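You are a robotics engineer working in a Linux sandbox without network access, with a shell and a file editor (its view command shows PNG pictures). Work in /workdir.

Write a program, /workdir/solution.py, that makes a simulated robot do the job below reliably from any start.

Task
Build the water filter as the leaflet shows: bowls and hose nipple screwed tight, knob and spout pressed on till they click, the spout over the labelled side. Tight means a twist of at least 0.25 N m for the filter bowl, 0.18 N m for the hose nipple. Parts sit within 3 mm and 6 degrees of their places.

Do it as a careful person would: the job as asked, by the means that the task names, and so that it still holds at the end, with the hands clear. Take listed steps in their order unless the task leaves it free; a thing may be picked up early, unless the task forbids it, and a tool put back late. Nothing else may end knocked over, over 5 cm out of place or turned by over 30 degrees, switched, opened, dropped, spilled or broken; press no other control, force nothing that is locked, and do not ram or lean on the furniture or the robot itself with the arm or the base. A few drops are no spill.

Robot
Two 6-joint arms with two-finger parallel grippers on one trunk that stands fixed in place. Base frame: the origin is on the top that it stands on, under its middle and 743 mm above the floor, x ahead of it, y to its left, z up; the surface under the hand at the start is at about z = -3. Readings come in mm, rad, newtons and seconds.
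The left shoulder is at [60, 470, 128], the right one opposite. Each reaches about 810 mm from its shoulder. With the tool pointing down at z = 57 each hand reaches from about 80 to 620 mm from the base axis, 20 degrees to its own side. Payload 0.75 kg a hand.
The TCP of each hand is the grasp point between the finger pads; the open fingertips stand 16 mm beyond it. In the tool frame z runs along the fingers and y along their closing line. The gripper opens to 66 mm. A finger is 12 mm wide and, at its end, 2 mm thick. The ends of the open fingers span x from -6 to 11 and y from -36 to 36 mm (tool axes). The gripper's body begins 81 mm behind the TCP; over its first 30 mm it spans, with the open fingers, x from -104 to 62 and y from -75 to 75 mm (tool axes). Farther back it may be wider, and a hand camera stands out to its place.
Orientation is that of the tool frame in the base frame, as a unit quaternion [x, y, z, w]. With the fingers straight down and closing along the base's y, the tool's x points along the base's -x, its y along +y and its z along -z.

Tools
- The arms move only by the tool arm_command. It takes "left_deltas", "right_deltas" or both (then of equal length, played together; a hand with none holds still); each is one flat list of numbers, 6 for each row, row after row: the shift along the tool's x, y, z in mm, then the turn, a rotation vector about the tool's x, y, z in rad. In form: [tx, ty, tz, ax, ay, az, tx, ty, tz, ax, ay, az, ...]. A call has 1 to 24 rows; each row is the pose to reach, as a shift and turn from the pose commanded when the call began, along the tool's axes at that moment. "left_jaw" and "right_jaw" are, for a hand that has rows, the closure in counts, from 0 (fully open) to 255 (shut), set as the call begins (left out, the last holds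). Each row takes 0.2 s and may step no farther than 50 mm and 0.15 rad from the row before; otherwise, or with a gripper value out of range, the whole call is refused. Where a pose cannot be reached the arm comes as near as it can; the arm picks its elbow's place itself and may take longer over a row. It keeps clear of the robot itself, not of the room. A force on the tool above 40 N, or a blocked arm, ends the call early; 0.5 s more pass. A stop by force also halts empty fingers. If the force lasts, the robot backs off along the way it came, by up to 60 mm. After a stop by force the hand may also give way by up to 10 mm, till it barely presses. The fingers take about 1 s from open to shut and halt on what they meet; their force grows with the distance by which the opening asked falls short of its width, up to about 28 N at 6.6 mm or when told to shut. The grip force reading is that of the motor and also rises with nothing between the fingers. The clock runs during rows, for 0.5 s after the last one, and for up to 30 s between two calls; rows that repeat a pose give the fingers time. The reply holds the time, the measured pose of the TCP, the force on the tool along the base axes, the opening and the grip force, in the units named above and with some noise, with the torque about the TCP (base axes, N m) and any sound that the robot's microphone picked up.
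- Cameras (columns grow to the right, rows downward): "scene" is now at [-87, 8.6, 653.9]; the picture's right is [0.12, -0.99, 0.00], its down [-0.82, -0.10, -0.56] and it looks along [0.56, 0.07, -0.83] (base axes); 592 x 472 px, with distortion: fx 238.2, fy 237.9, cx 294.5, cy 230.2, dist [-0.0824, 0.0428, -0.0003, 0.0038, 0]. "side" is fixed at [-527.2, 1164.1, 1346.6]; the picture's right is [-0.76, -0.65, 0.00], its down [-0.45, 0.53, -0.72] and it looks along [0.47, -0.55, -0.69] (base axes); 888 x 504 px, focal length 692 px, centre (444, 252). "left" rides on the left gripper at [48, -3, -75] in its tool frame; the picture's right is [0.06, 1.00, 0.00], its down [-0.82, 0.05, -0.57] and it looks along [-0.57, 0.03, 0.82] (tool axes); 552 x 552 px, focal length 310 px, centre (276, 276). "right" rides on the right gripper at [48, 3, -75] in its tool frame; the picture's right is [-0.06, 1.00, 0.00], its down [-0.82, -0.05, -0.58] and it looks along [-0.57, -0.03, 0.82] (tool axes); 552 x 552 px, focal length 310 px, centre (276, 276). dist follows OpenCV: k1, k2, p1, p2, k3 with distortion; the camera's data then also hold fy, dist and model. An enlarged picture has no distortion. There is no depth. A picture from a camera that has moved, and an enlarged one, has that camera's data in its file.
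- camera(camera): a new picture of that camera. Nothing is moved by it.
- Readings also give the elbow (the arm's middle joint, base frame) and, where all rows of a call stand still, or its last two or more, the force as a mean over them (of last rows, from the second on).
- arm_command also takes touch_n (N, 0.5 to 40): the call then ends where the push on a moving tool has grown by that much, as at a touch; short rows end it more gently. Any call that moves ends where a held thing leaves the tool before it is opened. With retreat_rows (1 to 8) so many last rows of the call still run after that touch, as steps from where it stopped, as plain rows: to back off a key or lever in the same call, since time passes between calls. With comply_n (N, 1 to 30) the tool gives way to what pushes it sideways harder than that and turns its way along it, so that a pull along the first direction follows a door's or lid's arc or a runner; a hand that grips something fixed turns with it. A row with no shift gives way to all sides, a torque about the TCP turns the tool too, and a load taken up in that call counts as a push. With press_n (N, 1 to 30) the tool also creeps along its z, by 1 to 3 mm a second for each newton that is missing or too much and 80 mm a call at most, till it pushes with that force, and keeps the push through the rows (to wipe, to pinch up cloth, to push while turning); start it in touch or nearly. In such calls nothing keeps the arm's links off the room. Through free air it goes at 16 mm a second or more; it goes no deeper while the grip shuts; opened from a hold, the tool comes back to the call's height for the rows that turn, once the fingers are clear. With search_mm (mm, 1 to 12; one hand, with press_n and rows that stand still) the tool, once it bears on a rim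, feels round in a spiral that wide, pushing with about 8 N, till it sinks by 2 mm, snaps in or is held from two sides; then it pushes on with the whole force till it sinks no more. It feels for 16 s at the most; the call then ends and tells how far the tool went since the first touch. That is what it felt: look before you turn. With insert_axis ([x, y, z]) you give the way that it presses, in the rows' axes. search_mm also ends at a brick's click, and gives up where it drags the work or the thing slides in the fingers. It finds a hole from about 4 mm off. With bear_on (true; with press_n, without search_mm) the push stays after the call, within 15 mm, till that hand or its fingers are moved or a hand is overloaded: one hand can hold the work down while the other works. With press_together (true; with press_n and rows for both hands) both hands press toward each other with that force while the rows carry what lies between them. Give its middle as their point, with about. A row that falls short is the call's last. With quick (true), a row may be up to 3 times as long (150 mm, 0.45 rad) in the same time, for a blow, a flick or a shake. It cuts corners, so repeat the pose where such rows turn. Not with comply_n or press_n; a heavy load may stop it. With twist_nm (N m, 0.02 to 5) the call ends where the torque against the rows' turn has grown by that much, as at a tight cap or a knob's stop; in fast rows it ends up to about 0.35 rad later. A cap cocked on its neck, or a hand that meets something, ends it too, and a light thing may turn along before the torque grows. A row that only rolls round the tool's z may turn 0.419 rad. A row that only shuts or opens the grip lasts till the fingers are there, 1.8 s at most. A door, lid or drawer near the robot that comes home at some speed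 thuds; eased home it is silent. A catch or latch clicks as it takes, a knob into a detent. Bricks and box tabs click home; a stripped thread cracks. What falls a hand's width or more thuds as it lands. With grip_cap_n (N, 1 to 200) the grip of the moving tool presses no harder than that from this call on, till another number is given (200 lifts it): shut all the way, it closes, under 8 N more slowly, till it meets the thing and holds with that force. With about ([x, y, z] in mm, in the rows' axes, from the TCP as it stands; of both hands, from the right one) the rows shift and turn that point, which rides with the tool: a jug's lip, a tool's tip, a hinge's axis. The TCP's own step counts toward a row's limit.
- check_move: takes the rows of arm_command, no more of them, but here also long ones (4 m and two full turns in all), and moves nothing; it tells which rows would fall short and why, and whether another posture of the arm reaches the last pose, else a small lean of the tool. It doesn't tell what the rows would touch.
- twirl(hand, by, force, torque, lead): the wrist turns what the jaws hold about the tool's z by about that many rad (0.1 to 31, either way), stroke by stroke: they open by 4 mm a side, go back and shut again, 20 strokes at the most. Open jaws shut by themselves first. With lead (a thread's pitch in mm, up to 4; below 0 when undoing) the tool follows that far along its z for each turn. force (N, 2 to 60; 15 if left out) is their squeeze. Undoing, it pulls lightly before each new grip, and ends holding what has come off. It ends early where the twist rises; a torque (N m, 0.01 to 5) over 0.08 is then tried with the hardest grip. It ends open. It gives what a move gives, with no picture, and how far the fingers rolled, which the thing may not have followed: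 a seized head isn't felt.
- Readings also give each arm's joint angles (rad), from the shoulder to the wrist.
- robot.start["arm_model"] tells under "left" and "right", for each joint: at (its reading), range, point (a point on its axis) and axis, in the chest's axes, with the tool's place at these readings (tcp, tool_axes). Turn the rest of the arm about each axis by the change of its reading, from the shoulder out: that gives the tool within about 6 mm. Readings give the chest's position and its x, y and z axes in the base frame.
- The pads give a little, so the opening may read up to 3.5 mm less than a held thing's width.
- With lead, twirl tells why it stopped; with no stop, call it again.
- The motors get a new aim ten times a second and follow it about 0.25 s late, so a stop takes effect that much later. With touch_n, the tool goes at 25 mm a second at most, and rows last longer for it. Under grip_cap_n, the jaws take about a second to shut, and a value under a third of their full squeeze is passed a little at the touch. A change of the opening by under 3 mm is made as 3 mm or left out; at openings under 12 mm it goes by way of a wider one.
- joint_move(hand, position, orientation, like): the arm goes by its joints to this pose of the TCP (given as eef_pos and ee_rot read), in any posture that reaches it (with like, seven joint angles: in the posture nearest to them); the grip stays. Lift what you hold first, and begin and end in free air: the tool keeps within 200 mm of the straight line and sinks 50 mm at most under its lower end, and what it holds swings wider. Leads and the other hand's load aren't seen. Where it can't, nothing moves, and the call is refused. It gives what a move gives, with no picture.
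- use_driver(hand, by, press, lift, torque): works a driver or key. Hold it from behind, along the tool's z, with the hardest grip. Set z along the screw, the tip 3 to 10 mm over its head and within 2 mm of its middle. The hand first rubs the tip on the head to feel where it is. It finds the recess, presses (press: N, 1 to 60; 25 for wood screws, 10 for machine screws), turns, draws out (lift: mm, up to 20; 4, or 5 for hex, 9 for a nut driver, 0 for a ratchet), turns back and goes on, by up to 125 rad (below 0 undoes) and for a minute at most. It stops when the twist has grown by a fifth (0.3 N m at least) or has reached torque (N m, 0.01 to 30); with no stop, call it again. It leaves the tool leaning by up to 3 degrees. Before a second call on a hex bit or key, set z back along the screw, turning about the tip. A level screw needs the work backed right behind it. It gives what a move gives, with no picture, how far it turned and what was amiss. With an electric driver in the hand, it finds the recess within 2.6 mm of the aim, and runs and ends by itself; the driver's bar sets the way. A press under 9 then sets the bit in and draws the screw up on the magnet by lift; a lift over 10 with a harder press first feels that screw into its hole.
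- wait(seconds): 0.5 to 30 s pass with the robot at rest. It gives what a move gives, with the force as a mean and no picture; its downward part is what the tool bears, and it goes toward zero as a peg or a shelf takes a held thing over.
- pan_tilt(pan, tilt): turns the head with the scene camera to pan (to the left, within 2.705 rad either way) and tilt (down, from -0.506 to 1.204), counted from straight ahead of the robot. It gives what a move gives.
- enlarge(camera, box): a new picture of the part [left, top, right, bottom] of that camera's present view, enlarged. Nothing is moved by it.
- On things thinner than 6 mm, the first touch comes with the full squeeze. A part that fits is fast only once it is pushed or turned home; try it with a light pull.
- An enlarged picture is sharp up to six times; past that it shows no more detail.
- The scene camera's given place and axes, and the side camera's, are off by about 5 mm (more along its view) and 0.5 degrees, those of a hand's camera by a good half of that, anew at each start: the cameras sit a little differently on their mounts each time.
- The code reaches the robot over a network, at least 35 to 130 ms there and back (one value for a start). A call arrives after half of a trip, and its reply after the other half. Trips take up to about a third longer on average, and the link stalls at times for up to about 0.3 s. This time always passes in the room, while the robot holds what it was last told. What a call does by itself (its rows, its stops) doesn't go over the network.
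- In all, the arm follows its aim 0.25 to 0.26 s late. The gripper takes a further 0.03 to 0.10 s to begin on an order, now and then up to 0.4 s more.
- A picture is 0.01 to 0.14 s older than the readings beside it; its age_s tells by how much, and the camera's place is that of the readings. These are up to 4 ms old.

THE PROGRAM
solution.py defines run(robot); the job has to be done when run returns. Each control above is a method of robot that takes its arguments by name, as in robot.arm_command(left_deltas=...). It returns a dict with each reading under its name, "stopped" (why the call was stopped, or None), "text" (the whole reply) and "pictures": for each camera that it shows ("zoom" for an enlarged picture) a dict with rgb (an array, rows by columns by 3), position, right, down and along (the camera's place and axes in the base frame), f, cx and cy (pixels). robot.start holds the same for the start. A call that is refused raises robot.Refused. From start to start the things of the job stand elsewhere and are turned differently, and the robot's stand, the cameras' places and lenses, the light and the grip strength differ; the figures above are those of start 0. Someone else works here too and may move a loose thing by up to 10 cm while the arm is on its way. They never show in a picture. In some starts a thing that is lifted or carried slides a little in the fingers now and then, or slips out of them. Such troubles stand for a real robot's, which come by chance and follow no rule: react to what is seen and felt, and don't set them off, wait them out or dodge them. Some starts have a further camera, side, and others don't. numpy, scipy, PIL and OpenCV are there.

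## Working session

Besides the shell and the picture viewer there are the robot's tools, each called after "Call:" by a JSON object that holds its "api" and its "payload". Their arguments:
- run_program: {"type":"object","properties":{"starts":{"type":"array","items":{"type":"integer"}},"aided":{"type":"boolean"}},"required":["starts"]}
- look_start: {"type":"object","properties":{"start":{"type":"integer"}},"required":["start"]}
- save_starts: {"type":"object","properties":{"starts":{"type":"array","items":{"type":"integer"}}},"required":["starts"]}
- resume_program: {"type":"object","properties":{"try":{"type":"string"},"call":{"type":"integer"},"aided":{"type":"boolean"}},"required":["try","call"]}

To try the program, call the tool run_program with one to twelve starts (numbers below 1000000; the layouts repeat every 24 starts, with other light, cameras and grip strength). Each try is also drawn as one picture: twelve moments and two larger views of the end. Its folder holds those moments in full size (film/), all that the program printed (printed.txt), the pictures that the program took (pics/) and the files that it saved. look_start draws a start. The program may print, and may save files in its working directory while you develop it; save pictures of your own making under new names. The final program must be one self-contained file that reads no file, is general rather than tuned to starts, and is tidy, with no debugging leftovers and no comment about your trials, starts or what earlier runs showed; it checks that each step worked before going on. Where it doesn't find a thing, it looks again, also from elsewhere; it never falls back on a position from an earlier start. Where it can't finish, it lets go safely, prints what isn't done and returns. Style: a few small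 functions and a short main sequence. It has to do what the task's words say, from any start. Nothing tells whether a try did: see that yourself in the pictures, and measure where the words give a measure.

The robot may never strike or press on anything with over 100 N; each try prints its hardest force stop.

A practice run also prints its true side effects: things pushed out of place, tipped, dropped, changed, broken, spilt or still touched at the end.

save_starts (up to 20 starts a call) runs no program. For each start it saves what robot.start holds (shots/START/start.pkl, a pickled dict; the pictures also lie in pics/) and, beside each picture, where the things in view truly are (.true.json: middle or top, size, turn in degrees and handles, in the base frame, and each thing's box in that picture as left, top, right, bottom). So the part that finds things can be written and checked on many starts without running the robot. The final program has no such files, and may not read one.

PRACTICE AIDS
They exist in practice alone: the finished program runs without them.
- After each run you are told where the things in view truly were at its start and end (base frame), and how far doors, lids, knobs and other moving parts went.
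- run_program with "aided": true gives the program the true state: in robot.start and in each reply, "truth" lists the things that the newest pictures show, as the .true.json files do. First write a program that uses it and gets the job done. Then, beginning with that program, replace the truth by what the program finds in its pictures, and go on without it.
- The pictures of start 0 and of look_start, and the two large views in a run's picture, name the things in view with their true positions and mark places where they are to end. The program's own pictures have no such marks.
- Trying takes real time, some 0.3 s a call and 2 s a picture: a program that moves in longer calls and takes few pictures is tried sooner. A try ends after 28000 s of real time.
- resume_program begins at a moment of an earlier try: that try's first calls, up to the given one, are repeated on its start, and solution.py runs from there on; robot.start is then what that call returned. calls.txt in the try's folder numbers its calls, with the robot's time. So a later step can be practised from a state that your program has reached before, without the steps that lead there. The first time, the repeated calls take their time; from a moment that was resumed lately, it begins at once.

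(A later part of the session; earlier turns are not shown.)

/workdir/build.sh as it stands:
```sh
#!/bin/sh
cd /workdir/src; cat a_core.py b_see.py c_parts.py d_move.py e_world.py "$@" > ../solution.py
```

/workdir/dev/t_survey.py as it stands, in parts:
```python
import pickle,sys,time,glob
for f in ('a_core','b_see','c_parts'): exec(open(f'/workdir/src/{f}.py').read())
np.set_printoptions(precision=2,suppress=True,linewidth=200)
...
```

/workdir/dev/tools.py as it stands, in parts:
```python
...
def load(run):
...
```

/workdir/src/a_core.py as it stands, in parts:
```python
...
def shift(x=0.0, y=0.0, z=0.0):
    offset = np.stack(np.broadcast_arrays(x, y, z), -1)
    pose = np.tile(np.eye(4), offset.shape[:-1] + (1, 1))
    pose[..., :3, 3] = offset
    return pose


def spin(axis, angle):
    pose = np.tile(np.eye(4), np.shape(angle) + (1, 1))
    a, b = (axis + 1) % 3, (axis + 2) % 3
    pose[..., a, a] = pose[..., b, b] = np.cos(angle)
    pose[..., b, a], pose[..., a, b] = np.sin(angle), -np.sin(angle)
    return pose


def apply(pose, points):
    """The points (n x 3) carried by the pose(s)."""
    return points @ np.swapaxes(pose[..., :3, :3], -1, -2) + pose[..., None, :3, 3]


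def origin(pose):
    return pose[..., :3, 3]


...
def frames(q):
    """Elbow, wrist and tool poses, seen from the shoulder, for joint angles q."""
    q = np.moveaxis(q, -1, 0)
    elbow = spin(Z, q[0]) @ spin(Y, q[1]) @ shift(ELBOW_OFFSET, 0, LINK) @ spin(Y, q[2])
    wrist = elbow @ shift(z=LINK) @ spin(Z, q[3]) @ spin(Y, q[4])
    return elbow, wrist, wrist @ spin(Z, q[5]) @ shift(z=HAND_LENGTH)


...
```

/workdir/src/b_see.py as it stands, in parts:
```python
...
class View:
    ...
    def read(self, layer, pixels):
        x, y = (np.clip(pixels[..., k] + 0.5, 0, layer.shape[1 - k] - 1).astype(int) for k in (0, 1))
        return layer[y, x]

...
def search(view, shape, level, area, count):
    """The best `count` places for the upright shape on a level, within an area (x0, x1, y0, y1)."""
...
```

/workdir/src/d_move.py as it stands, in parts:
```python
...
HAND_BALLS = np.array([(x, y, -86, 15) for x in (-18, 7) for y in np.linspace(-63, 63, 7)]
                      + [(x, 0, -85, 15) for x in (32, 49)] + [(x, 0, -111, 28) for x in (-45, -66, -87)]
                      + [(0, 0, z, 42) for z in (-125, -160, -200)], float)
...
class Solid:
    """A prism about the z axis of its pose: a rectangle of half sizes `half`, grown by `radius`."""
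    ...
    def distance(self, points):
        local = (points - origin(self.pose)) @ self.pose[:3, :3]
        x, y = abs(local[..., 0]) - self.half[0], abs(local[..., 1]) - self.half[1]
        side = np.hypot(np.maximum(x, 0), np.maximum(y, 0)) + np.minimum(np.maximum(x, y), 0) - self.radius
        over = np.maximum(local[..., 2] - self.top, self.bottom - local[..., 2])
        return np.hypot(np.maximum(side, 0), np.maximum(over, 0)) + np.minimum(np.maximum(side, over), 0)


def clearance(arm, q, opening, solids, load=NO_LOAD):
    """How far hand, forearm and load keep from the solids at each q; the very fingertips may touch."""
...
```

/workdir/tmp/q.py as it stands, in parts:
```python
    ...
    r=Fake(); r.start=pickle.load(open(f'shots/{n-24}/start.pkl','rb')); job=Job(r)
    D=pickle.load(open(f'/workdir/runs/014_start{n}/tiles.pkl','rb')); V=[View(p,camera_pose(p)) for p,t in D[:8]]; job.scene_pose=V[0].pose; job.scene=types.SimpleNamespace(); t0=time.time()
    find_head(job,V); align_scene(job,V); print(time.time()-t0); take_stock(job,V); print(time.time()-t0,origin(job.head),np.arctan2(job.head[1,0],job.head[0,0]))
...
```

```bash
cd /workdir && cat > dev/t_probe.py <<'EOF'
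import pickle, sys, re, numpy as np
sys.path.insert(0,'/workdir')
exec(''.join(open('/workdir/src/'+f).read() for f in 'a_core.py b_see.py c_parts.py d_move.py e_world.py'.split()))
np.set_printoptions(precision=2, suppress=True, linewidth=200)
out = pickle.load(open('/workdir/runs/016_start0/probe.pkl','rb'))
class A:
    shoulder = shift(60,-470,128)
    def links(self,q): return [self.shoulder@f for f in frames(q)]
arm=A()
rows=[]
from collections import Counter
print(Counter(re.sub(r'[-\d.]+','',t)[:90] for q,t in out))
for q,t in out:
    T=arm.links(q)[2]
    bad = not t.startswith('every')
    c1=clearance(arm,q[None],66,[Solid(arm.shoulder, 66, -130, 55), Solid(arm.shoulder, 108, -130, -103)])[0]
    c2=clearance(arm,q[None],66,[Solid(np.eye(4), 55, -20, 70), Solid(spin(Y, -0.2), 40, 0, 700)])[0]
    m=re.search(r'short: (row [\d, ]+).*?: (.*?); short by ([\d.]+)',t)
    rows.append((T[1,3]>-240,min(c1,c2),bad,q,origin(T),m.groups() if m else t[:20]))
for side in (0,1):
    R=sorted([r for r in rows if r[0]==side],key=lambda r:r[1])
    print('side',side,len(R))
    print(' '.join('%d%s'%(r[1],'X' if r[2] else '.') for r in R))
    for r in R:
        if r[2] and r[1]>8: print('%.0f'%r[1],r[3],r[4],r[5])
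EOF
OMP_NUM_THREADS=1 python3 dev/t_probe.py
```

```text
Counter({'every row is in reach': 179, "right hand would fall short: row  (row : the arm would meet the robot's body; short by  mm": 92, 'right hand would fall short: row ,  (row : joint  at its end ( is at the shoulder); short ': 51, "right hand would fall short: row ,  (row : the arm would meet the robot's body; short by  ": 5, 'right hand would fall short: row  (row : joint  at its end ( is at the shoulder); short by': 3})
side 0 220
-68X -62X -58X -58X -52X -52X -51X -50X -48X -43X -37X -33. -33X -32X -30X -29X -28X -28X -28X -22X -22X -18X -18X -18X -17X -17X -16X -16X -15X -14X -13X -12X -12X -12X -12X -12X -11X -11X -11X -11X -10X -10X -10X -9X -9X -8X -8X -7X -7X -5X -5X -4X -4X -4X -3X -3X -3X -3X -2. -1X -1X -1X 0X 0X 0X 1X 2X 3X 4X 5X 5. 6X 6X 7X 7. 7X 8X 8. 8X 9X 10X 10X 10X 11X 11X 11X 11X 11. 13X 14X 14X 15. 15X 15X 18X 18. 19. 19. 19X 20X 20X 20X 20. 20X 21. 21X 21X 22. 22X 23. 24X 25X 25. 25. 26. 26X 27X 27X 27. 27X 27X 28. 28X 28. 29. 29. 29. 29. 30. 30X 31. 31. 33. 33. 35X 36. 36. 36X 36. 36. 36. 36. 38. 39. 39. 39. 39. 40. 40. 41. 41. 42. 43. 43. 44. 45. 46. 46. 48X 48. 48. 48. 49. 50. 50. 50. 51. 51. 51. 51. 52. 52. 53. 53. 53. 54. 54. 54. 55. 55. 56. 57. 58. 58. 58. 59. 59X 60. 60. 63. 63X 64. 64. 65. 65. 66. 67. 67. 67. 69. 70. 70. 71. 71X 73. 75. 76. 77X 79. 79. 80. 80. 80. 80. 80X 80. 80. 80. 80. 80.
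9 [ 0.06 -0.07  2.54 -0.    1.08 -2.45] [ 203.79 -461.77   13.24] ('row 3 ', "the arm would meet the robot's body", '15.0')
9 [ 1.44 -0.39  2.7  -0.    0.83  1.55] [  81.53 -309.1    25.62] ('row 3 ', "the arm would meet the robot's body", '39.0')
9 [ 0.78 -0.1   2.56 -0.23  1.3   2.49] [ 168.17 -425.37   40.63] ('row 3 ', "the arm would meet the robot's body", '55.0')
10 [ 1.13 -0.35  2.74 -0.58  0.93  2.38] [ 200.45 -378.9    33.29] ('row 3 ', "the arm would meet the robot's body", '52.0')
11 [ 1.04 -0.53  2.73 -0.36  0.9  -0.92] [ 187.69 -362.98   50.33] ('row 3 ', "the arm would meet the robot's body", '27.0')
11 [ 0.31 -0.28  2.72 -0.35  0.71 -0.63] [ 238.98 -459.05    9.56] ('row 3 ', "the arm would meet the robot's body", '31.0')
11 [ 0.51 -0.61  2.87  0.29  0.62 -0.38] [ 186.28 -361.58   27.99] ('row 3 ', "the arm would meet the robot's body", '7.0')
12 [ 0.27 -0.51  2.73 -0.19  0.9   2.55] [ 211.57 -457.87   39.46] ('row 3 ', "the arm would meet the robot's body", '39.0')
12 [ 1.48 -0.49  2.83 -0.47  0.61 -1.35] [ 127.36 -301.51   24.72] ('row 2, 3 ', 'joint 6 at its end (1 is at the shoulder)', '35.0')
12 [ 1.13 -0.29  2.58 -0.25  1.34 -2.25] [ 149.11 -393.57   63.75] ('row 2, 3 ', 'joint 6 at its end (1 is at the shoulder)', '22.0')
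14 [ 1.17 -0.68  2.75  0.29  0.94 -1.19] [  77.11 -314.39   63.35] ('row 3 ', "the arm would meet the robot's body", '13.0')
15 [0.   0.03 2.53 0.31 1.12 1.83] [ 198.4  -414.95    9.49] ('row 3 ', "the arm would meet the robot's body", '21.0')
15 [ 1.4  -0.63  2.71 -0.36  0.93 -1.79] [ 144.22 -319.31   69.29] ('row 2, 3 ', 'joint 6 at its end (1 is at the shoulder)', '26.0')
15 [-0.07 -0.07  2.48  0.11  1.42 -1.9 ] [ 175.69 -455.9    54.7 ] ('row 3 ', "the arm would meet the robot's body", '27.0')
16 [ 1.35 -0.63  2.8  -0.48  0.88  1.43] [ 162.19 -342.01   52.42] ('row 3 ', "the arm would meet the robot's body", '18.0')
19 [ 0.67 -0.15  2.71  0.78  0.92  0.86] [ 109.44 -288.31   19.78] ('row 3 ', "the arm would meet the robot's body", '11.0')
19 [ 1.66 -0.21  2.73 -0.49  1.    1.02] [ 127.88 -348.14   16.23] ('row 3 ', "the arm would meet the robot's body", '18.0')
20 [ 0.83 -0.41  2.59 -0.32  1.16  2.11] [ 202.42 -399.69   67.05] ('row 3 ', "the arm would meet the robot's body", '17.0')
20 [ 1.01 -0.45  2.64  0.03  0.97  1.89] [ 144.16 -327.87   50.33] ('row 3 ', "the arm would meet the robot's body", '8.0')
20 [ 0.75 -0.12  2.48  0.09  1.26 -2.87] [ 151.85 -360.09   43.02] ('row 2, 3 ', 'joint 6 at its end (1 is at the shoulder)', '13.0')
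21 [ 1.2  -0.32  2.63 -0.18  0.91  2.15] [ 148.61 -322.15   31.84] ('row 3 ', "the arm would meet the robot's body", '9.0')
22 [ 1.73 -0.08  2.55 -0.36  1.17 -1.59] [ 102.9  -323.63   29.02] ('row 2, 3 ', 'joint 6 at its end (1 is at the shoulder)', '43.0')
22 [ 0.71 -0.66  2.78 -0.08  0.76  0.98] [ 196.98 -366.84   53.53] ('row 3 ', "the arm would meet the robot's body", '18.0')
23 [ 0.9  -0.32  2.59 -0.53  0.93 -2.93] [ 245.12 -367.43   56.59] ('row 2, 3 ', 'joint 6 at its end (1 is at the shoulder)', '3.0')
24 [ 1.45 -0.06  2.43 -0.03  1.28 -2.09] [  85.12 -320.17   41.15] ('row 2, 3 ', 'joint 6 at its end (1 is at the shoulder)', '41.0')
26 [ 1.33 -0.25  2.56 -0.06  0.87 -2.82] [ 115.51 -281.35   31.55] ('row 2, 3 ', 'joint 6 at its end (1 is at the shoulder)', '14.0')
26 [ 0.92 -0.15  2.44 -0.08  1.44 -1.52] [ 151.08 -376.72   69.7 ] ('row 3 ', "the arm would meet the robot's body", '12.0')
27 [ 0.66 -0.32  2.59 -0.28  0.75 -2.69] [ 256.43 -365.64   44.27] ('row 2, 3 ', 'joint 6 at its end (1 is at the shoulder)', '9.0')
27 [ 0.18 -0.49  2.82  0.37  0.64 -0.64] [ 219.13 -397.66   23.71] ('row 3 ', "the arm would meet the robot's body", '8.0')
28 [ 0.68 -0.39  2.58  0.12  1.08  0.84] [ 169.66 -353.69   56.13] ('row 3 ', "the arm would meet the robot's body", '19.0')
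28 [ 0.96 -0.2   2.48 -0.15  1.36  1.34] [ 160.87 -379.27   64.96] ('row 3 ', "the arm would meet the robot's body", '19.0')
28 [ 0.09 -0.22  2.48 -0.04  1.36 -1.  ] [ 194.83 -467.14   66.74] ('row 3 ', "the arm would meet the robot's body", '23.0')
30 [ 0.78 -0.29  2.76 -0.35  0.38 -2.21] [ 233.43 -334.63    8.92] ('row 2, 3 ', 'joint 6 at its end (1 is at the shoulder)', '16.0')
36 [ 1.21 -0.13  2.44 -0.27  1.26 -2.72] [ 166.48 -334.7    53.88] ('row 2, 3 ', 'joint 6 at its end (1 is at the shoulder)', '12.0')
36 [ 1.24  0.05  2.53 -0.71  1.03 -2.49] [ 224.99 -337.39   15.33] ('row 2, 3 ', 'joint 6 at its end (1 is at the shoulder)', '13.0')
48 [ 1.25 -0.09  2.54 -0.34  0.89 -1.93] [ 169.25 -306.42   11.24] ('row 2, 3 ', 'joint 6 at its end (1 is at the shoulder)', '34.0')
60 [ 0.46 -0.1   2.44 -0.14  0.91 -2.72] [ 269.26 -389.96   26.39] ('row 2, 3 ', 'joint 6 at its end (1 is at the shoulder)', '11.0')
64 [ 1.1  -0.11  2.46  0.01  0.98 -2.53] [ 150.18 -288.26   26.55] ('row 2, 3 ', 'joint 6 at its end (1 is at the shoulder)', '24.0')
72 [ 0.94 -0.12  2.34  0.12  1.19 -2.84] [ 164.97 -286.88   59.76] ('row 2, 3 ', 'joint 6 at its end (1 is at the shoulder)', '14.0')
78 [ 1.1   0.1   2.34 -0.26  1.09 -2.88] [ 198.44 -299.6    11.22] ('row 2, 3 ', 'joint 6 at its end (1 is at the shoulder)', '10.0')
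80 [-0.22  0.12  2.13  0.26  1.47  2.87] [ 287.62 -469.22   67.57] ('row 2, 3 ', 'joint 6 at its end (1 is at the shoulder)', '6.0')
side 1 110
-58X -48X -44X -42X -41X -33X -32X -23X -23X -20X -20X -20X -19X -17X -16. -16. -15. -12X -12X -11X -9. -8X -8. -7. -6. -5. -4X -3. -1X -1. 0. 2. 2. 3. 4. 4. 5. 5. 6. 8. 8. 12. 12. 13. 14. 15X 18. 18. 19X 19. 20X 21. 21. 21. 22. 23. 23. 24. 25X 25. 25. 27. 27. 28X 29X 29. 30. 31. 32X 32. 37X 37. 40. 43. 44. 45X 45. 46X 46X 46X 49. 49. 50. 51. 54X 59. 62. 62. 62. 63. 64X 65. 65. 66X 67. 68. 69. 70. 70X 72. 72. 72. 77. 79. 80. 80. 80X 80. 80. 80X
16 [ 1.55  0.83  0.86 -0.51  1.56 -2.15] [168.73  68.56  79.25] ('row 2, 3 ', 'joint 6 at its end (1 is at the shoulder)', '81.0')
19 [ 1.35  0.36  1.77  0.23  0.98 -2.96] [117.12 -48.6   30.24] ('row 2, 3 ', 'joint 6 at its end (1 is at the shoulder)', '22.0')
21 [ 1.41  0.18  1.95  0.26  0.99 -2.89] [ 78.77 -94.56  57.89] ('row 2, 3 ', 'joint 6 at its end (1 is at the shoulder)', '25.0')
25 [ 1.57  0.13  1.79  0.03  1.34 -2.58] [  55.93 -113.67  117.07] ('row 2, 3 ', 'joint 6 at its end (1 is at the shoulder)', '36.0')
29 [ 1.74  0.07  2.08 -0.26  0.8  -2.88] [ 34.65 -96.42  67.22] ('row 2, 3 ', 'joint 6 at its end (1 is at the shoulder)', '15.0')
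29 [ 1.48  0.77  0.8   0.08  1.82 -2.87] [ 90.94  32.29 107.05] ('row 2, 3 ', 'joint 6 at its end (1 is at the shoulder)', '29.0')
32 [1.42 0.88 0.7  0.28 2.1  1.91] [ 82.37  -0.34 107.69] ('row 2 ', 'joint 5 at its end (1 is at the shoulder)', '59.0')
37 [ 1.32  0.68  1.22  0.54  1.29 -2.83] [90.32 55.   50.33] ('row 2, 3 ', 'joint 6 at its end (1 is at the shoulder)', '44.0')
45 [ 1.27  0.17  2.11  0.5   0.76 -2.83] [106.24 -98.29  32.7 ] ('row 2, 3 ', 'joint 6 at its end (1 is at the shoulder)', '30.0')
46 [ 1.43  0.2   1.8  -0.06  1.01 -2.48] [129.82 -59.61  88.26] ('row 2, 3 ', 'joint 6 at its end (1 is at the shoulder)', '40.0')
46 [ 1.36  0.31  1.74  0.    1.09 -2.85] [144.22 -63.29  55.92] ('row 2, 3 ', 'joint 6 at its end (1 is at the shoulder)', '23.0')
47 [ 1.35  0.3   1.79  0.18  1.39 -2.74] [ 100.48 -130.32   59.98] ('row 2, 3 ', 'joint 6 at its end (1 is at the shoulder)', '30.0')
55 [ 1.43  0.69  1.16 -0.19  1.31 -2.6 ] [170.7   42.27  43.29] ('row 2, 3 ', 'joint 6 at its end (1 is at the shoulder)', '44.0')
64 [ 1.43  0.04  2.17  0.1   0.92 -2.03] [  90.29 -156.     47.93] ('row 2, 3 ', 'joint 6 at its end (1 is at the shoulder)', '57.0')
67 [ 1.66  0.    2.07 -0.35  1.18 -1.91] [  94.38 -159.33   95.06] ('row 2, 3 ', 'joint 6 at its end (1 is at the shoulder)', '54.0')
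71 [ 1.33  0.54  1.25  0.06  1.59 -2.4 ] [155.11 -29.45  96.8 ] ('row 2, 3 ', 'joint 6 at its end (1 is at the shoulder)', '52.0')
80 [ 1.31  0.28  1.59  0.05  1.22 -2.37] [163.86 -43.67 111.83] ('row 2, 3 ', 'joint 6 at its end (1 is at the shoulder)', '49.0')
80 [ 1.4  -0.03  2.11 -0.07  0.81 -1.74] [ 130.45 -114.37   91.22] ('row 2, 3 ', 'joint 6 at its end (1 is at the shoulder)', '61.0')
```

```bash
cd /workdir && cat >> dev/t_probe.py <<'EOF'
print('-----')
S=[r for r in rows if r[0]==0 and (not r[2] or 'body' in r[5][1])]
for r in sorted(S,key=lambda r:r[1]):
    if -5<r[1]<34:
        q=r[3]; e,w,T=arm.links(q)
        P=apply(T,HAND_BALLS[:,:3]); d=Solid(arm.shoulder, 66, -130, 55).distance(P)-HAND_BALLS[:,3]
        k=d.argmin()
        print('%5.1f'%r[1],'X %s'%r[5][2] if r[2] else '.     ',HAND_BALLS[k],'%.1f'%d[k], 'z %.0f'%P[k,2], 'az %.2f'%(np.arctan2(P[k,1]+470,P[k,0]-60)-q[0]),q)
EOF
OMP_NUM_THREADS=1 python3 dev/t_probe.py | sed -n '/-----/,$p'; grep -n "def roll" -A12 dev/*.py | head -40; grep -n "0.41" dev/*.py | head
```

```text
-----
 -4.1 X 42.0 [  7.  63. -86.  15.] -4.1 z 114 az 0.07 [ 1.16 -0.77  2.84 -0.35  0.85 -0.63]
 -3.7 X 74.0 [  7. -63. -86.  15.] -3.7 z 107 az -0.11 [ 0.51 -0.6   2.81  0.28  0.86  0.73]
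 -3.4 X 73.0 [ 49.   0. -85.  15.] 34.6 z 103 az 0.51 [-0.5  -0.22  2.73  0.55  0.92 -0.15]
 -3.1 X 68.0 [-18. -63. -86.  15.] 6.5 z 88 az 0.13 [ 0.01 -0.38  2.79  0.19  0.67  1.66]
 -3.0 X 76.0 [  7. -63. -86.  15.] 15.4 z 94 az -0.28 [ 0.95 -0.32  2.75 -0.3   0.75  1.62]
 -2.6 .      [   0.    0. -160.   42.] -2.6 z 207 az 0.16 [ 0.76 -0.87  2.87  0.54  0.84 -1.34]
 -1.5 X 65.0 [  7. -63. -86.  15.] -0.7 z 106 az -0.02 [ 0.86 -0.51  2.79  0.21  0.81  1.02]
 -1.4 X 26.0 [-18. -63. -86.  15.] -1.4 z 142 az 0.67 [ 0.25 -0.61  2.76  0.37  1.04  1.88]
 -1.0 X 68.0 [ 49.   0. -85.  15.] 8.4 z 139 az -0.46 [ 0.55 -0.35  2.7  -0.27  1.21 -0.13]
 -0.6 X 25.0 [-18. -63. -86.  15.] 3.0 z 163 az 0.55 [ 0.7  -0.28  2.65  0.36  1.34  1.84]
 -0.6 X 64.0 [-18. -63. -86.  15.] 27.9 z 128 az 0.33 [ 0.23 -0.17  2.6   0.08  1.13  2.23]
  0.5 X 69.0 [  7. -63. -86.  15.] 21.6 z 113 az -0.24 [ 1.8  -0.11  2.63 -0.44  1.11  1.98]
  1.2 X 71.0 [  7.  63. -86.  15.] 38.7 z 84 az 0.11 [ 1.05 -0.19  2.68 -0.36  0.86 -0.44]
  2.7 X 38.0 [-18.  63. -86.  15.] 2.7 z 144 az 0.14 [ 1.01 -0.56  2.68  0.    1.02 -1.67]
  3.3 X 44.0 [  7. -63. -86.  15.] 3.3 z 117 az -0.96 [ 1.59 -0.42  2.86 -0.71  0.99  1.76]
  4.2 X 42.0 [-18.  63. -86.  15.] 4.2 z 132 az 0.27 [ 0.28 -0.52  2.71  0.29  0.96 -2.07]
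  5.7 X 48.0 [   0.    0. -200.   42.] 5.7 z 197 az -0.00 [ 0.48 -0.48  2.9   0.8   0.52 -2.01]
  6.0 .      [-18. -63. -86.  15.] 58.6 z 114 az 0.02 [ 1.03  0.08  2.45 -0.01  1.16  1.91]
  6.0 X 46.0 [-18.  63. -86.  15.] 11.5 z 78 az -0.23 [ 0.41 -0.45  2.85 -0.5   0.55 -1.3 ]
  7.1 X 59.0 [  7. -63. -86.  15.] 37.7 z 132 az -0.19 [ 0.76 -0.06  2.53 -0.08  1.22  1.27]
  7.4 .      [  7. -63. -86.  15.] 53.3 z 113 az 0.04 [0.04 0.01 2.49 0.02 1.1  1.5 ]
  7.8 X 51.0 [-18. -63. -86.  15.] 27.3 z 98 az -0.23 [ 0.81 -0.07  2.63 -0.59  1.09  2.71]
  8.6 X 15.0 [ -87.    0. -111.   28.] 44.0 z 142 az 0.41 [ 0.06 -0.07  2.54 -0.    1.08 -2.45]
  8.9 .      [   0.    0. -160.   42.] 8.9 z 200 az -0.12 [ 1.64 -0.76  2.87 -0.63  0.6   2.06]
  9.0 X 39.0 [  7. -63. -86.  15.] 18.4 z 112 az 0.06 [ 1.44 -0.39  2.7  -0.    0.83  1.55]
  9.0 X 55.0 [-18. -63. -86.  15.] 25.4 z 134 az 0.09 [ 0.78 -0.1   2.56 -0.23  1.3   2.49]
 10.4 X 52.0 [-18. -63. -86.  15.] 13.0 z 112 az -0.45 [ 1.13 -0.35  2.74 -0.58  0.93  2.38]
 10.8 X 27.0 [  7.  63. -86.  15.] 10.8 z 123 az -0.15 [ 1.04 -0.53  2.73 -0.36  0.9  -0.92]
 10.9 X 31.0 [  7.  63. -86.  15.] 36.8 z 84 az 0.06 [ 0.31 -0.28  2.72 -0.35  0.71 -0.63]
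 11.4 X 7.0 [   0.    0. -160.   42.] 11.4 z 180 az 0.06 [ 0.51 -0.61  2.87  0.29  0.62 -0.38]
 11.6 X 39.0 [ -87.    0. -111.   28.] 11.6 z 156 az -0.71 [ 0.27 -0.51  2.73 -0.19  0.9   2.55]
 12.0 .      [  7. -63. -86.  15.] 35.4 z 109 az -0.08 [ 0.06 -0.23  2.63 -0.04  0.87  1.4 ]
 14.0 X 13.0 [  7.  63. -86.  15.] 14.0 z 143 az 0.58 [ 1.17 -0.68  2.75  0.29  0.94 -1.19]
 14.5 X 21.0 [-18. -63. -86.  15.] 48.8 z 115 az 0.30 [0.   0.03 2.53 0.31 1.12 1.83]
 15.0 .      [ -87.    0. -111.   28.] 15.0 z 138 az -0.37 [ 1.33 -0.37  2.66 -0.13  0.75  2.86]
 15.1 X 27.0 [-18.  63. -86.  15.] 36.7 z 162 az 0.09 [-0.07 -0.07  2.48  0.11  1.42 -1.9 ]
 15.7 X 18.0 [  7. -63. -86.  15.] 15.7 z 130 az -0.68 [ 1.35 -0.63  2.8  -0.48  0.88  1.43]
 18.6 X 11.0 [-18. -63. -86.  15.] 29.3 z 84 az 0.37 [ 0.67 -0.15  2.71  0.78  0.92  0.86]
 18.8 .      [-18.  63. -86.  15.] 18.8 z 146 az -0.45 [ 0.51 -0.55  2.68 -0.24  0.99 -2.04]
 19.1 .      [  7.  63. -86.  15.] 34.8 z 127 az 0.40 [ 0.92 -0.48  2.7   0.04  0.91 -0.77]
 19.3 .      [ 49.   0. -85.  15.] 59.3 z 107 az 0.04 [ 0.06  0.04  2.5   0.07  1.16 -0.06]
 19.4 X 18.0 [ 49.   0. -85.  15.] 21.0 z 89 az -0.14 [ 1.66 -0.21  2.73 -0.49  1.    1.02]
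 20.1 X 17.0 [-18. -63. -86.  15.] 20.1 z 157 az -0.24 [ 0.83 -0.41  2.59 -0.32  1.16  2.11]
 20.3 X 8.0 [-18. -63. -86.  15.] 20.3 z 137 az 0.06 [ 1.01 -0.45  2.64  0.03  0.97  1.89]
 20.5 .      [-18. -63. -86.  15.] 23.5 z 159 az 0.19 [ 1.1  -0.42  2.57 -0.04  1.17  2.25]
 20.8 X 9.0 [-18. -63. -86.  15.] 30.9 z 120 az -0.04 [ 1.2  -0.32  2.63 -0.18  0.91  2.15]
 21.1 .      [ -87.    0. -111.   28.] 30.7 z 194 az -0.01 [ 0.01 -0.08  2.45  0.15  1.4   2.94]
 22.0 X 18.0 [  7. -63. -86.  15.] 22.0 z 124 az -0.38 [ 0.71 -0.66  2.78 -0.08  0.76  0.98]
 22.5 .      [  7.  63. -86.  15.] 49.6 z 95 az 0.22 [ 0.04 -0.23  2.66  0.05  0.72 -1.1 ]
 23.2 .      [-18. -63. -86.  15.] 78.1 z 117 az -0.00 [0.57 0.13 2.37 0.15 1.24 1.55]
 25.8 .      [ 49.   0. -85.  15.] 42.3 z 108 az 0.28 [ 1.14 -0.29  2.68  0.3   0.86 -0.03]
 25.9 .      [  7.  63. -86.  15.] 25.9 z 122 az 0.16 [ 0.23 -0.43  2.68  0.32  0.87 -1.84]
 26.2 .      [ 49.   0. -85.  15.] 76.9 z 128 az -0.15 [ 0.3  -0.01  2.43 -0.13  1.24 -0.17]
 26.3 X 12.0 [-18.  63. -86.  15.] 43.5 z 174 az 0.09 [ 0.92 -0.15  2.44 -0.08  1.44 -1.52]
 27.3 X 8.0 [ 49.   0. -85.  15.] 27.3 z 92 az 0.08 [ 0.18 -0.49  2.82  0.37  0.64 -0.64]
 27.7 .      [ -87.    0. -111.   28.] 27.7 z 113 az 0.31 [ 0.41 -0.37  2.7  -0.32  0.64 -2.21]
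 27.8 X 19.0 [  7. -63. -86.  15.] 37.3 z 144 az -0.18 [ 0.68 -0.39  2.58  0.12  1.08  0.84]
 28.0 X 19.0 [  7. -63. -86.  15.] 40.0 z 171 az -0.22 [ 0.96 -0.2   2.48 -0.15  1.36  1.34]
 28.1 .      [ 49.   0. -85.  15.] 28.1 z 128 az -0.09 [ 0.94 -0.62  2.74  0.24  0.91 -0.85]
 28.2 X 23.0 [  7.  63. -86.  15.] 42.8 z 168 az 0.18 [ 0.09 -0.22  2.48 -0.04  1.36 -1.  ]
 28.4 .      [  7.  63. -86.  15.] 45.1 z 115 az 0.36 [ 0.05 -0.12  2.6   0.54  1.03 -1.86]
 29.5 .      [ 49.   0. -85.  15.] 63.4 z 136 az -0.26 [ 1.34 -0.21  2.54 -0.23  1.1  -0.2 ]
 29.6 .      [  7.  63. -86.  15.] 29.6 z 128 az 0.24 [ 1.15 -0.53  2.7   0.01  0.83 -1.04]
 29.7 .      [  7. -63. -86.  15.] 43.3 z 109 az -0.68 [ 1.81 -0.13  2.72 -0.71  0.94  1.59]
 29.9 .      [  7. -63. -86.  15.] 52.7 z 112 az -0.02 [ 0.18 -0.18  2.56  0.05  0.89  1.31]
 30.3 .      [-18.  63. -86.  15.] 30.3 z 150 az -0.25 [ 0.34 -0.47  2.61  0.03  1.05 -2.36]
 31.1 .      [ -87.    0. -111.   28.] 31.1 z 139 az 0.02 [ 0.29 -0.29  2.56  0.64  1.    2.17]
 31.7 .      [ -87.    0. -111.   28.] 31.7 z 189 az 0.17 [ 0.18 -0.27  2.45 -0.04  1.15 -2.85]
 33.7 .      [  7.  63. -86.  15.] 45.8 z 110 az 0.18 [ 0.03 -0.26  2.62  0.4   0.85 -1.91]
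 33.7 .      [ -87.    0. -111.   28.] 33.7 z 139 az -0.47 [ 0.26 -0.44  2.68  0.13  0.82  2.17]
```

```bash
cd /workdir && cat >> dev/t_probe.py <<'EOF'
print('=====')
Q=np.array([r[3] for r in S]); bad=np.array([r[2] for r in S])
res=[]
for R1 in (80,88,95,102,110):
  for top in (40,55,70):
    c1=clearance(arm,Q,66,[Solid(arm.shoulder,R1,-130,top)])
    for R2 in (108,120,130):
      for h2 in (-103,-90,-75):
        c=np.minimum(c1,clearance(arm,Q,66,[Solid(arm.shoulder,R2,-130,h2)]))
        res.append((5*(bad&(c>3)).sum()+(~bad&(c<3)).sum(),(bad&(c>3)).sum(),(~bad&(c<3)).sum(),R1,top,R2,h2))
for r in sorted(res)[:8]: print(r)
EOF
OMP_NUM_THREADS=1 python3 dev/t_probe.py | sed -n '/=====/,$p'; grep -n "twist_nm" -B8 -A3 dev/e1[01].py dev/*.py | head -70
```

```text
=====
(np.int64(16), np.int64(0), np.int64(16), 95, 40, 120, -90)
(np.int64(18), np.int64(0), np.int64(18), 95, 40, 120, -75)
(np.int64(18), np.int64(0), np.int64(18), 95, 40, 130, -103)
(np.int64(18), np.int64(0), np.int64(18), 95, 55, 120, -90)
(np.int64(18), np.int64(0), np.int64(18), 95, 70, 120, -90)
(np.int64(18), np.int64(0), np.int64(18), 102, 40, 120, -90)
(np.int64(20), np.int64(0), np.int64(20), 95, 55, 120, -75)
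(np.int64(20), np.int64(0), np.int64(20), 95, 55, 130, -103)
dev/x0.py-13-    x = [l for l in r['text'].split('\n') if not l.startswith(('left_', 'right_', 'chest', 'head', 'left joints', 'right joints', 't:'))]
dev/x0.py-14-    if x: print('  NEWS', x)
dev/x0.py-15-def leave(a, w, hi, name, X, half):
dev/x0.py-16-    a.jaw(w); news(a.b.r); a.line(up(a.goal, hi)); tr(a.zoom(X, half), name, X)
dev/x0.py-17-def screw(a, P, c, z, w, name, twist):
dev/x0.py-18-    b = a.b; q = a.angles(up(P, z))
dev/x0.py-19-    for stroke in range(7):
dev/x0.py-20-        n = 14; A = b.cmd[a.h]
dev/x0.py:21:        r = b.rows(a.h, [A @ pose(rz(.41 * k), [0, 0, 0]) for k in range(1, n + 1)], twist_nm=twist); news(r)
dev/x0.py-22-        rolled = (a.read()[5] - q[5]) * SIGN[a.h]; zz = a.pose()[2, 3] - P[2, 3]
dev/x0.py-23-        print('stroke', stroke, 'rolled %.2f z %.1f' % (rolled, zz), 'F', r[a.h + '_force'], 'M', r[a.h + '_ft_torque'], r[a.h + '_opening'], r['t'])
dev/x0.py-24-        b.cmd[a.h] = A @ pose(rz(rolled), [0, 0, 0])grep: dev/e1[01].py: No such file or directory
```

```bash
cd /workdir && cat dev/x0.py | head -120; grep -n "def rows" -A14 dev/base.py; ls dev runs
```

```text
def about(c, a): return shift(*c) @ pose(rz(a), [0, 0, 0]) @ shift(*-np.array(c))
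def tr(r, name, near):
    T = [t for t in (r.get('truth') or []) if name in t['name']]
    if not T: print('  none'); return
    t = min(T, key=lambda t: np.linalg.norm(np.array(t['centre']) - near)); print('  truth', t['name'], t['centre'], 'head', (inv(HEAD) @ np.r_[t['centre'], 1])[:3], 'yaw', t['yaw'], 'tilt', t['tilt'])
def pick(a, G, w, lift, pre=30, cap=200):
    a.joint(up(G, lift), jaw=255 * (1 - w / 66)); a.line(up(G, pre)); a.settle(1., 'pre'); a.line(G, step=12)
    a.jaw(0, grip_cap_n=cap); a.say('shut'); a.line(up(G, lift), step=20)
def put(a, P, hi, pre, name, X, half, zs=(0,)):
    a.joint(up(P, hi)); a.line(up(P, pre + 4)); a.settle(.8, 'pre'); tr(a.zoom(X, half), name, X)
    for z in zs: a.line(up(P, z), step=5, learn=False); a.say('z %.1f' % z); news(a.b.r)
def news(r):
    x = [l for l in r['text'].split('\n') if not l.startswith(('left_', 'right_', 'chest', 'head', 'left joints', 'right joints', 't:'))]
    if x: print('  NEWS', x)
def leave(a, w, hi, name, X, half):
    a.jaw(w); news(a.b.r); a.line(up(a.goal, hi)); tr(a.zoom(X, half), name, X)
def screw(a, P, c, z, w, name, twist):
    b = a.b; q = a.angles(up(P, z))
    for stroke in range(7):
        n = 14; A = b.cmd[a.h]
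        r = b.rows(a.h, [A @ pose(rz(.41 * k), [0, 0, 0]) for k in range(1, n + 1)], twist_nm=twist); news(r)
        rolled = (a.read()[5] - q[5]) * SIGN[a.h]; zz = a.pose()[2, 3] - P[2, 3]
        print('stroke', stroke, 'rolled %.2f z %.1f' % (rolled, zz), 'F', r[a.h + '_force'], 'M', r[a.h + '_ft_torque'], r[a.h + '_opening'], r['t'])
        b.cmd[a.h] = A @ pose(rz(rolled), [0, 0, 0])
        tr(a.zoom(c, 45), name, c)
        if r['stopped']: break
        a.jaw(w); A = b.cmd[a.h]; b.rows(a.h, [A @ pose(rz(-rolled * k / 15), [0, 0, 0]) for k in range(1, 16)])
        a.goal = up(P, zz); a.settle(.8); a.jaw(0); a.line(up(P, zz - 2.5), learn=False)
    a.goal = a.pose()
70:    def rows(self, h, poses, jaw=None, **kw):
71-        P = []
72-        for A, B in zip([self.cmd[h]] + poses, poses):
73-            v = vec(inv(A) @ B); n = 1 if np.abs(v[:5]).max() < 1e-6 else int(max(np.linalg.norm(v[:3]) / 48, np.linalg.norm(v[3:]) / .145)) + 1
74-            P += [A @ unvec(v * (i + 1) / n) for i in range(n)]
75-        poses = P
76-        for i in range(0, len(poses), 24):
77-            part = poses[i:i + 24]
78-            d = np.concatenate([vec(inv(self.cmd[h]) @ T) for T in part])
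79-            a = {h + '_deltas': [float(x) for x in d]}
80-            if jaw is not None: a[h + '_jaw'] = int(jaw)
81-            self.cmd[h] = part[-1]
82-            r = self.call('arm_command', **a, **kw)
83-            if r['stopped']: print('STOPPED', self.n, r['stopped']); return r
84-        return r
dev:
ba1.py
ba2.py
ba3.py
ba4.py
ba5.py
ba6.py
base.py
body.py
e1.py
e2.py
e3.py
e4.py
e5.py
e6.py
e7.py
e8.py
k0.py
kin1.py
lag.py
lag2.py
lag3.py
lag4.py
m0.py
sp.py
t_probe.py
t_survey.py
tools.py
x0.py

runs:
001_start0
003_start0
004_start0
005_start0
006_start0
006_start4
006_start7
007_start0
008_start0
009_start0
010_start0
011_start0
012_start0
013_start0
014_start24
014_start25
014_start26
014_start27
014_start28
014_start29
014_start30
014_start31
014_start32
014_start33
014_start34
014_start35
015_start0
015_start25
015_start29
016_start0
```

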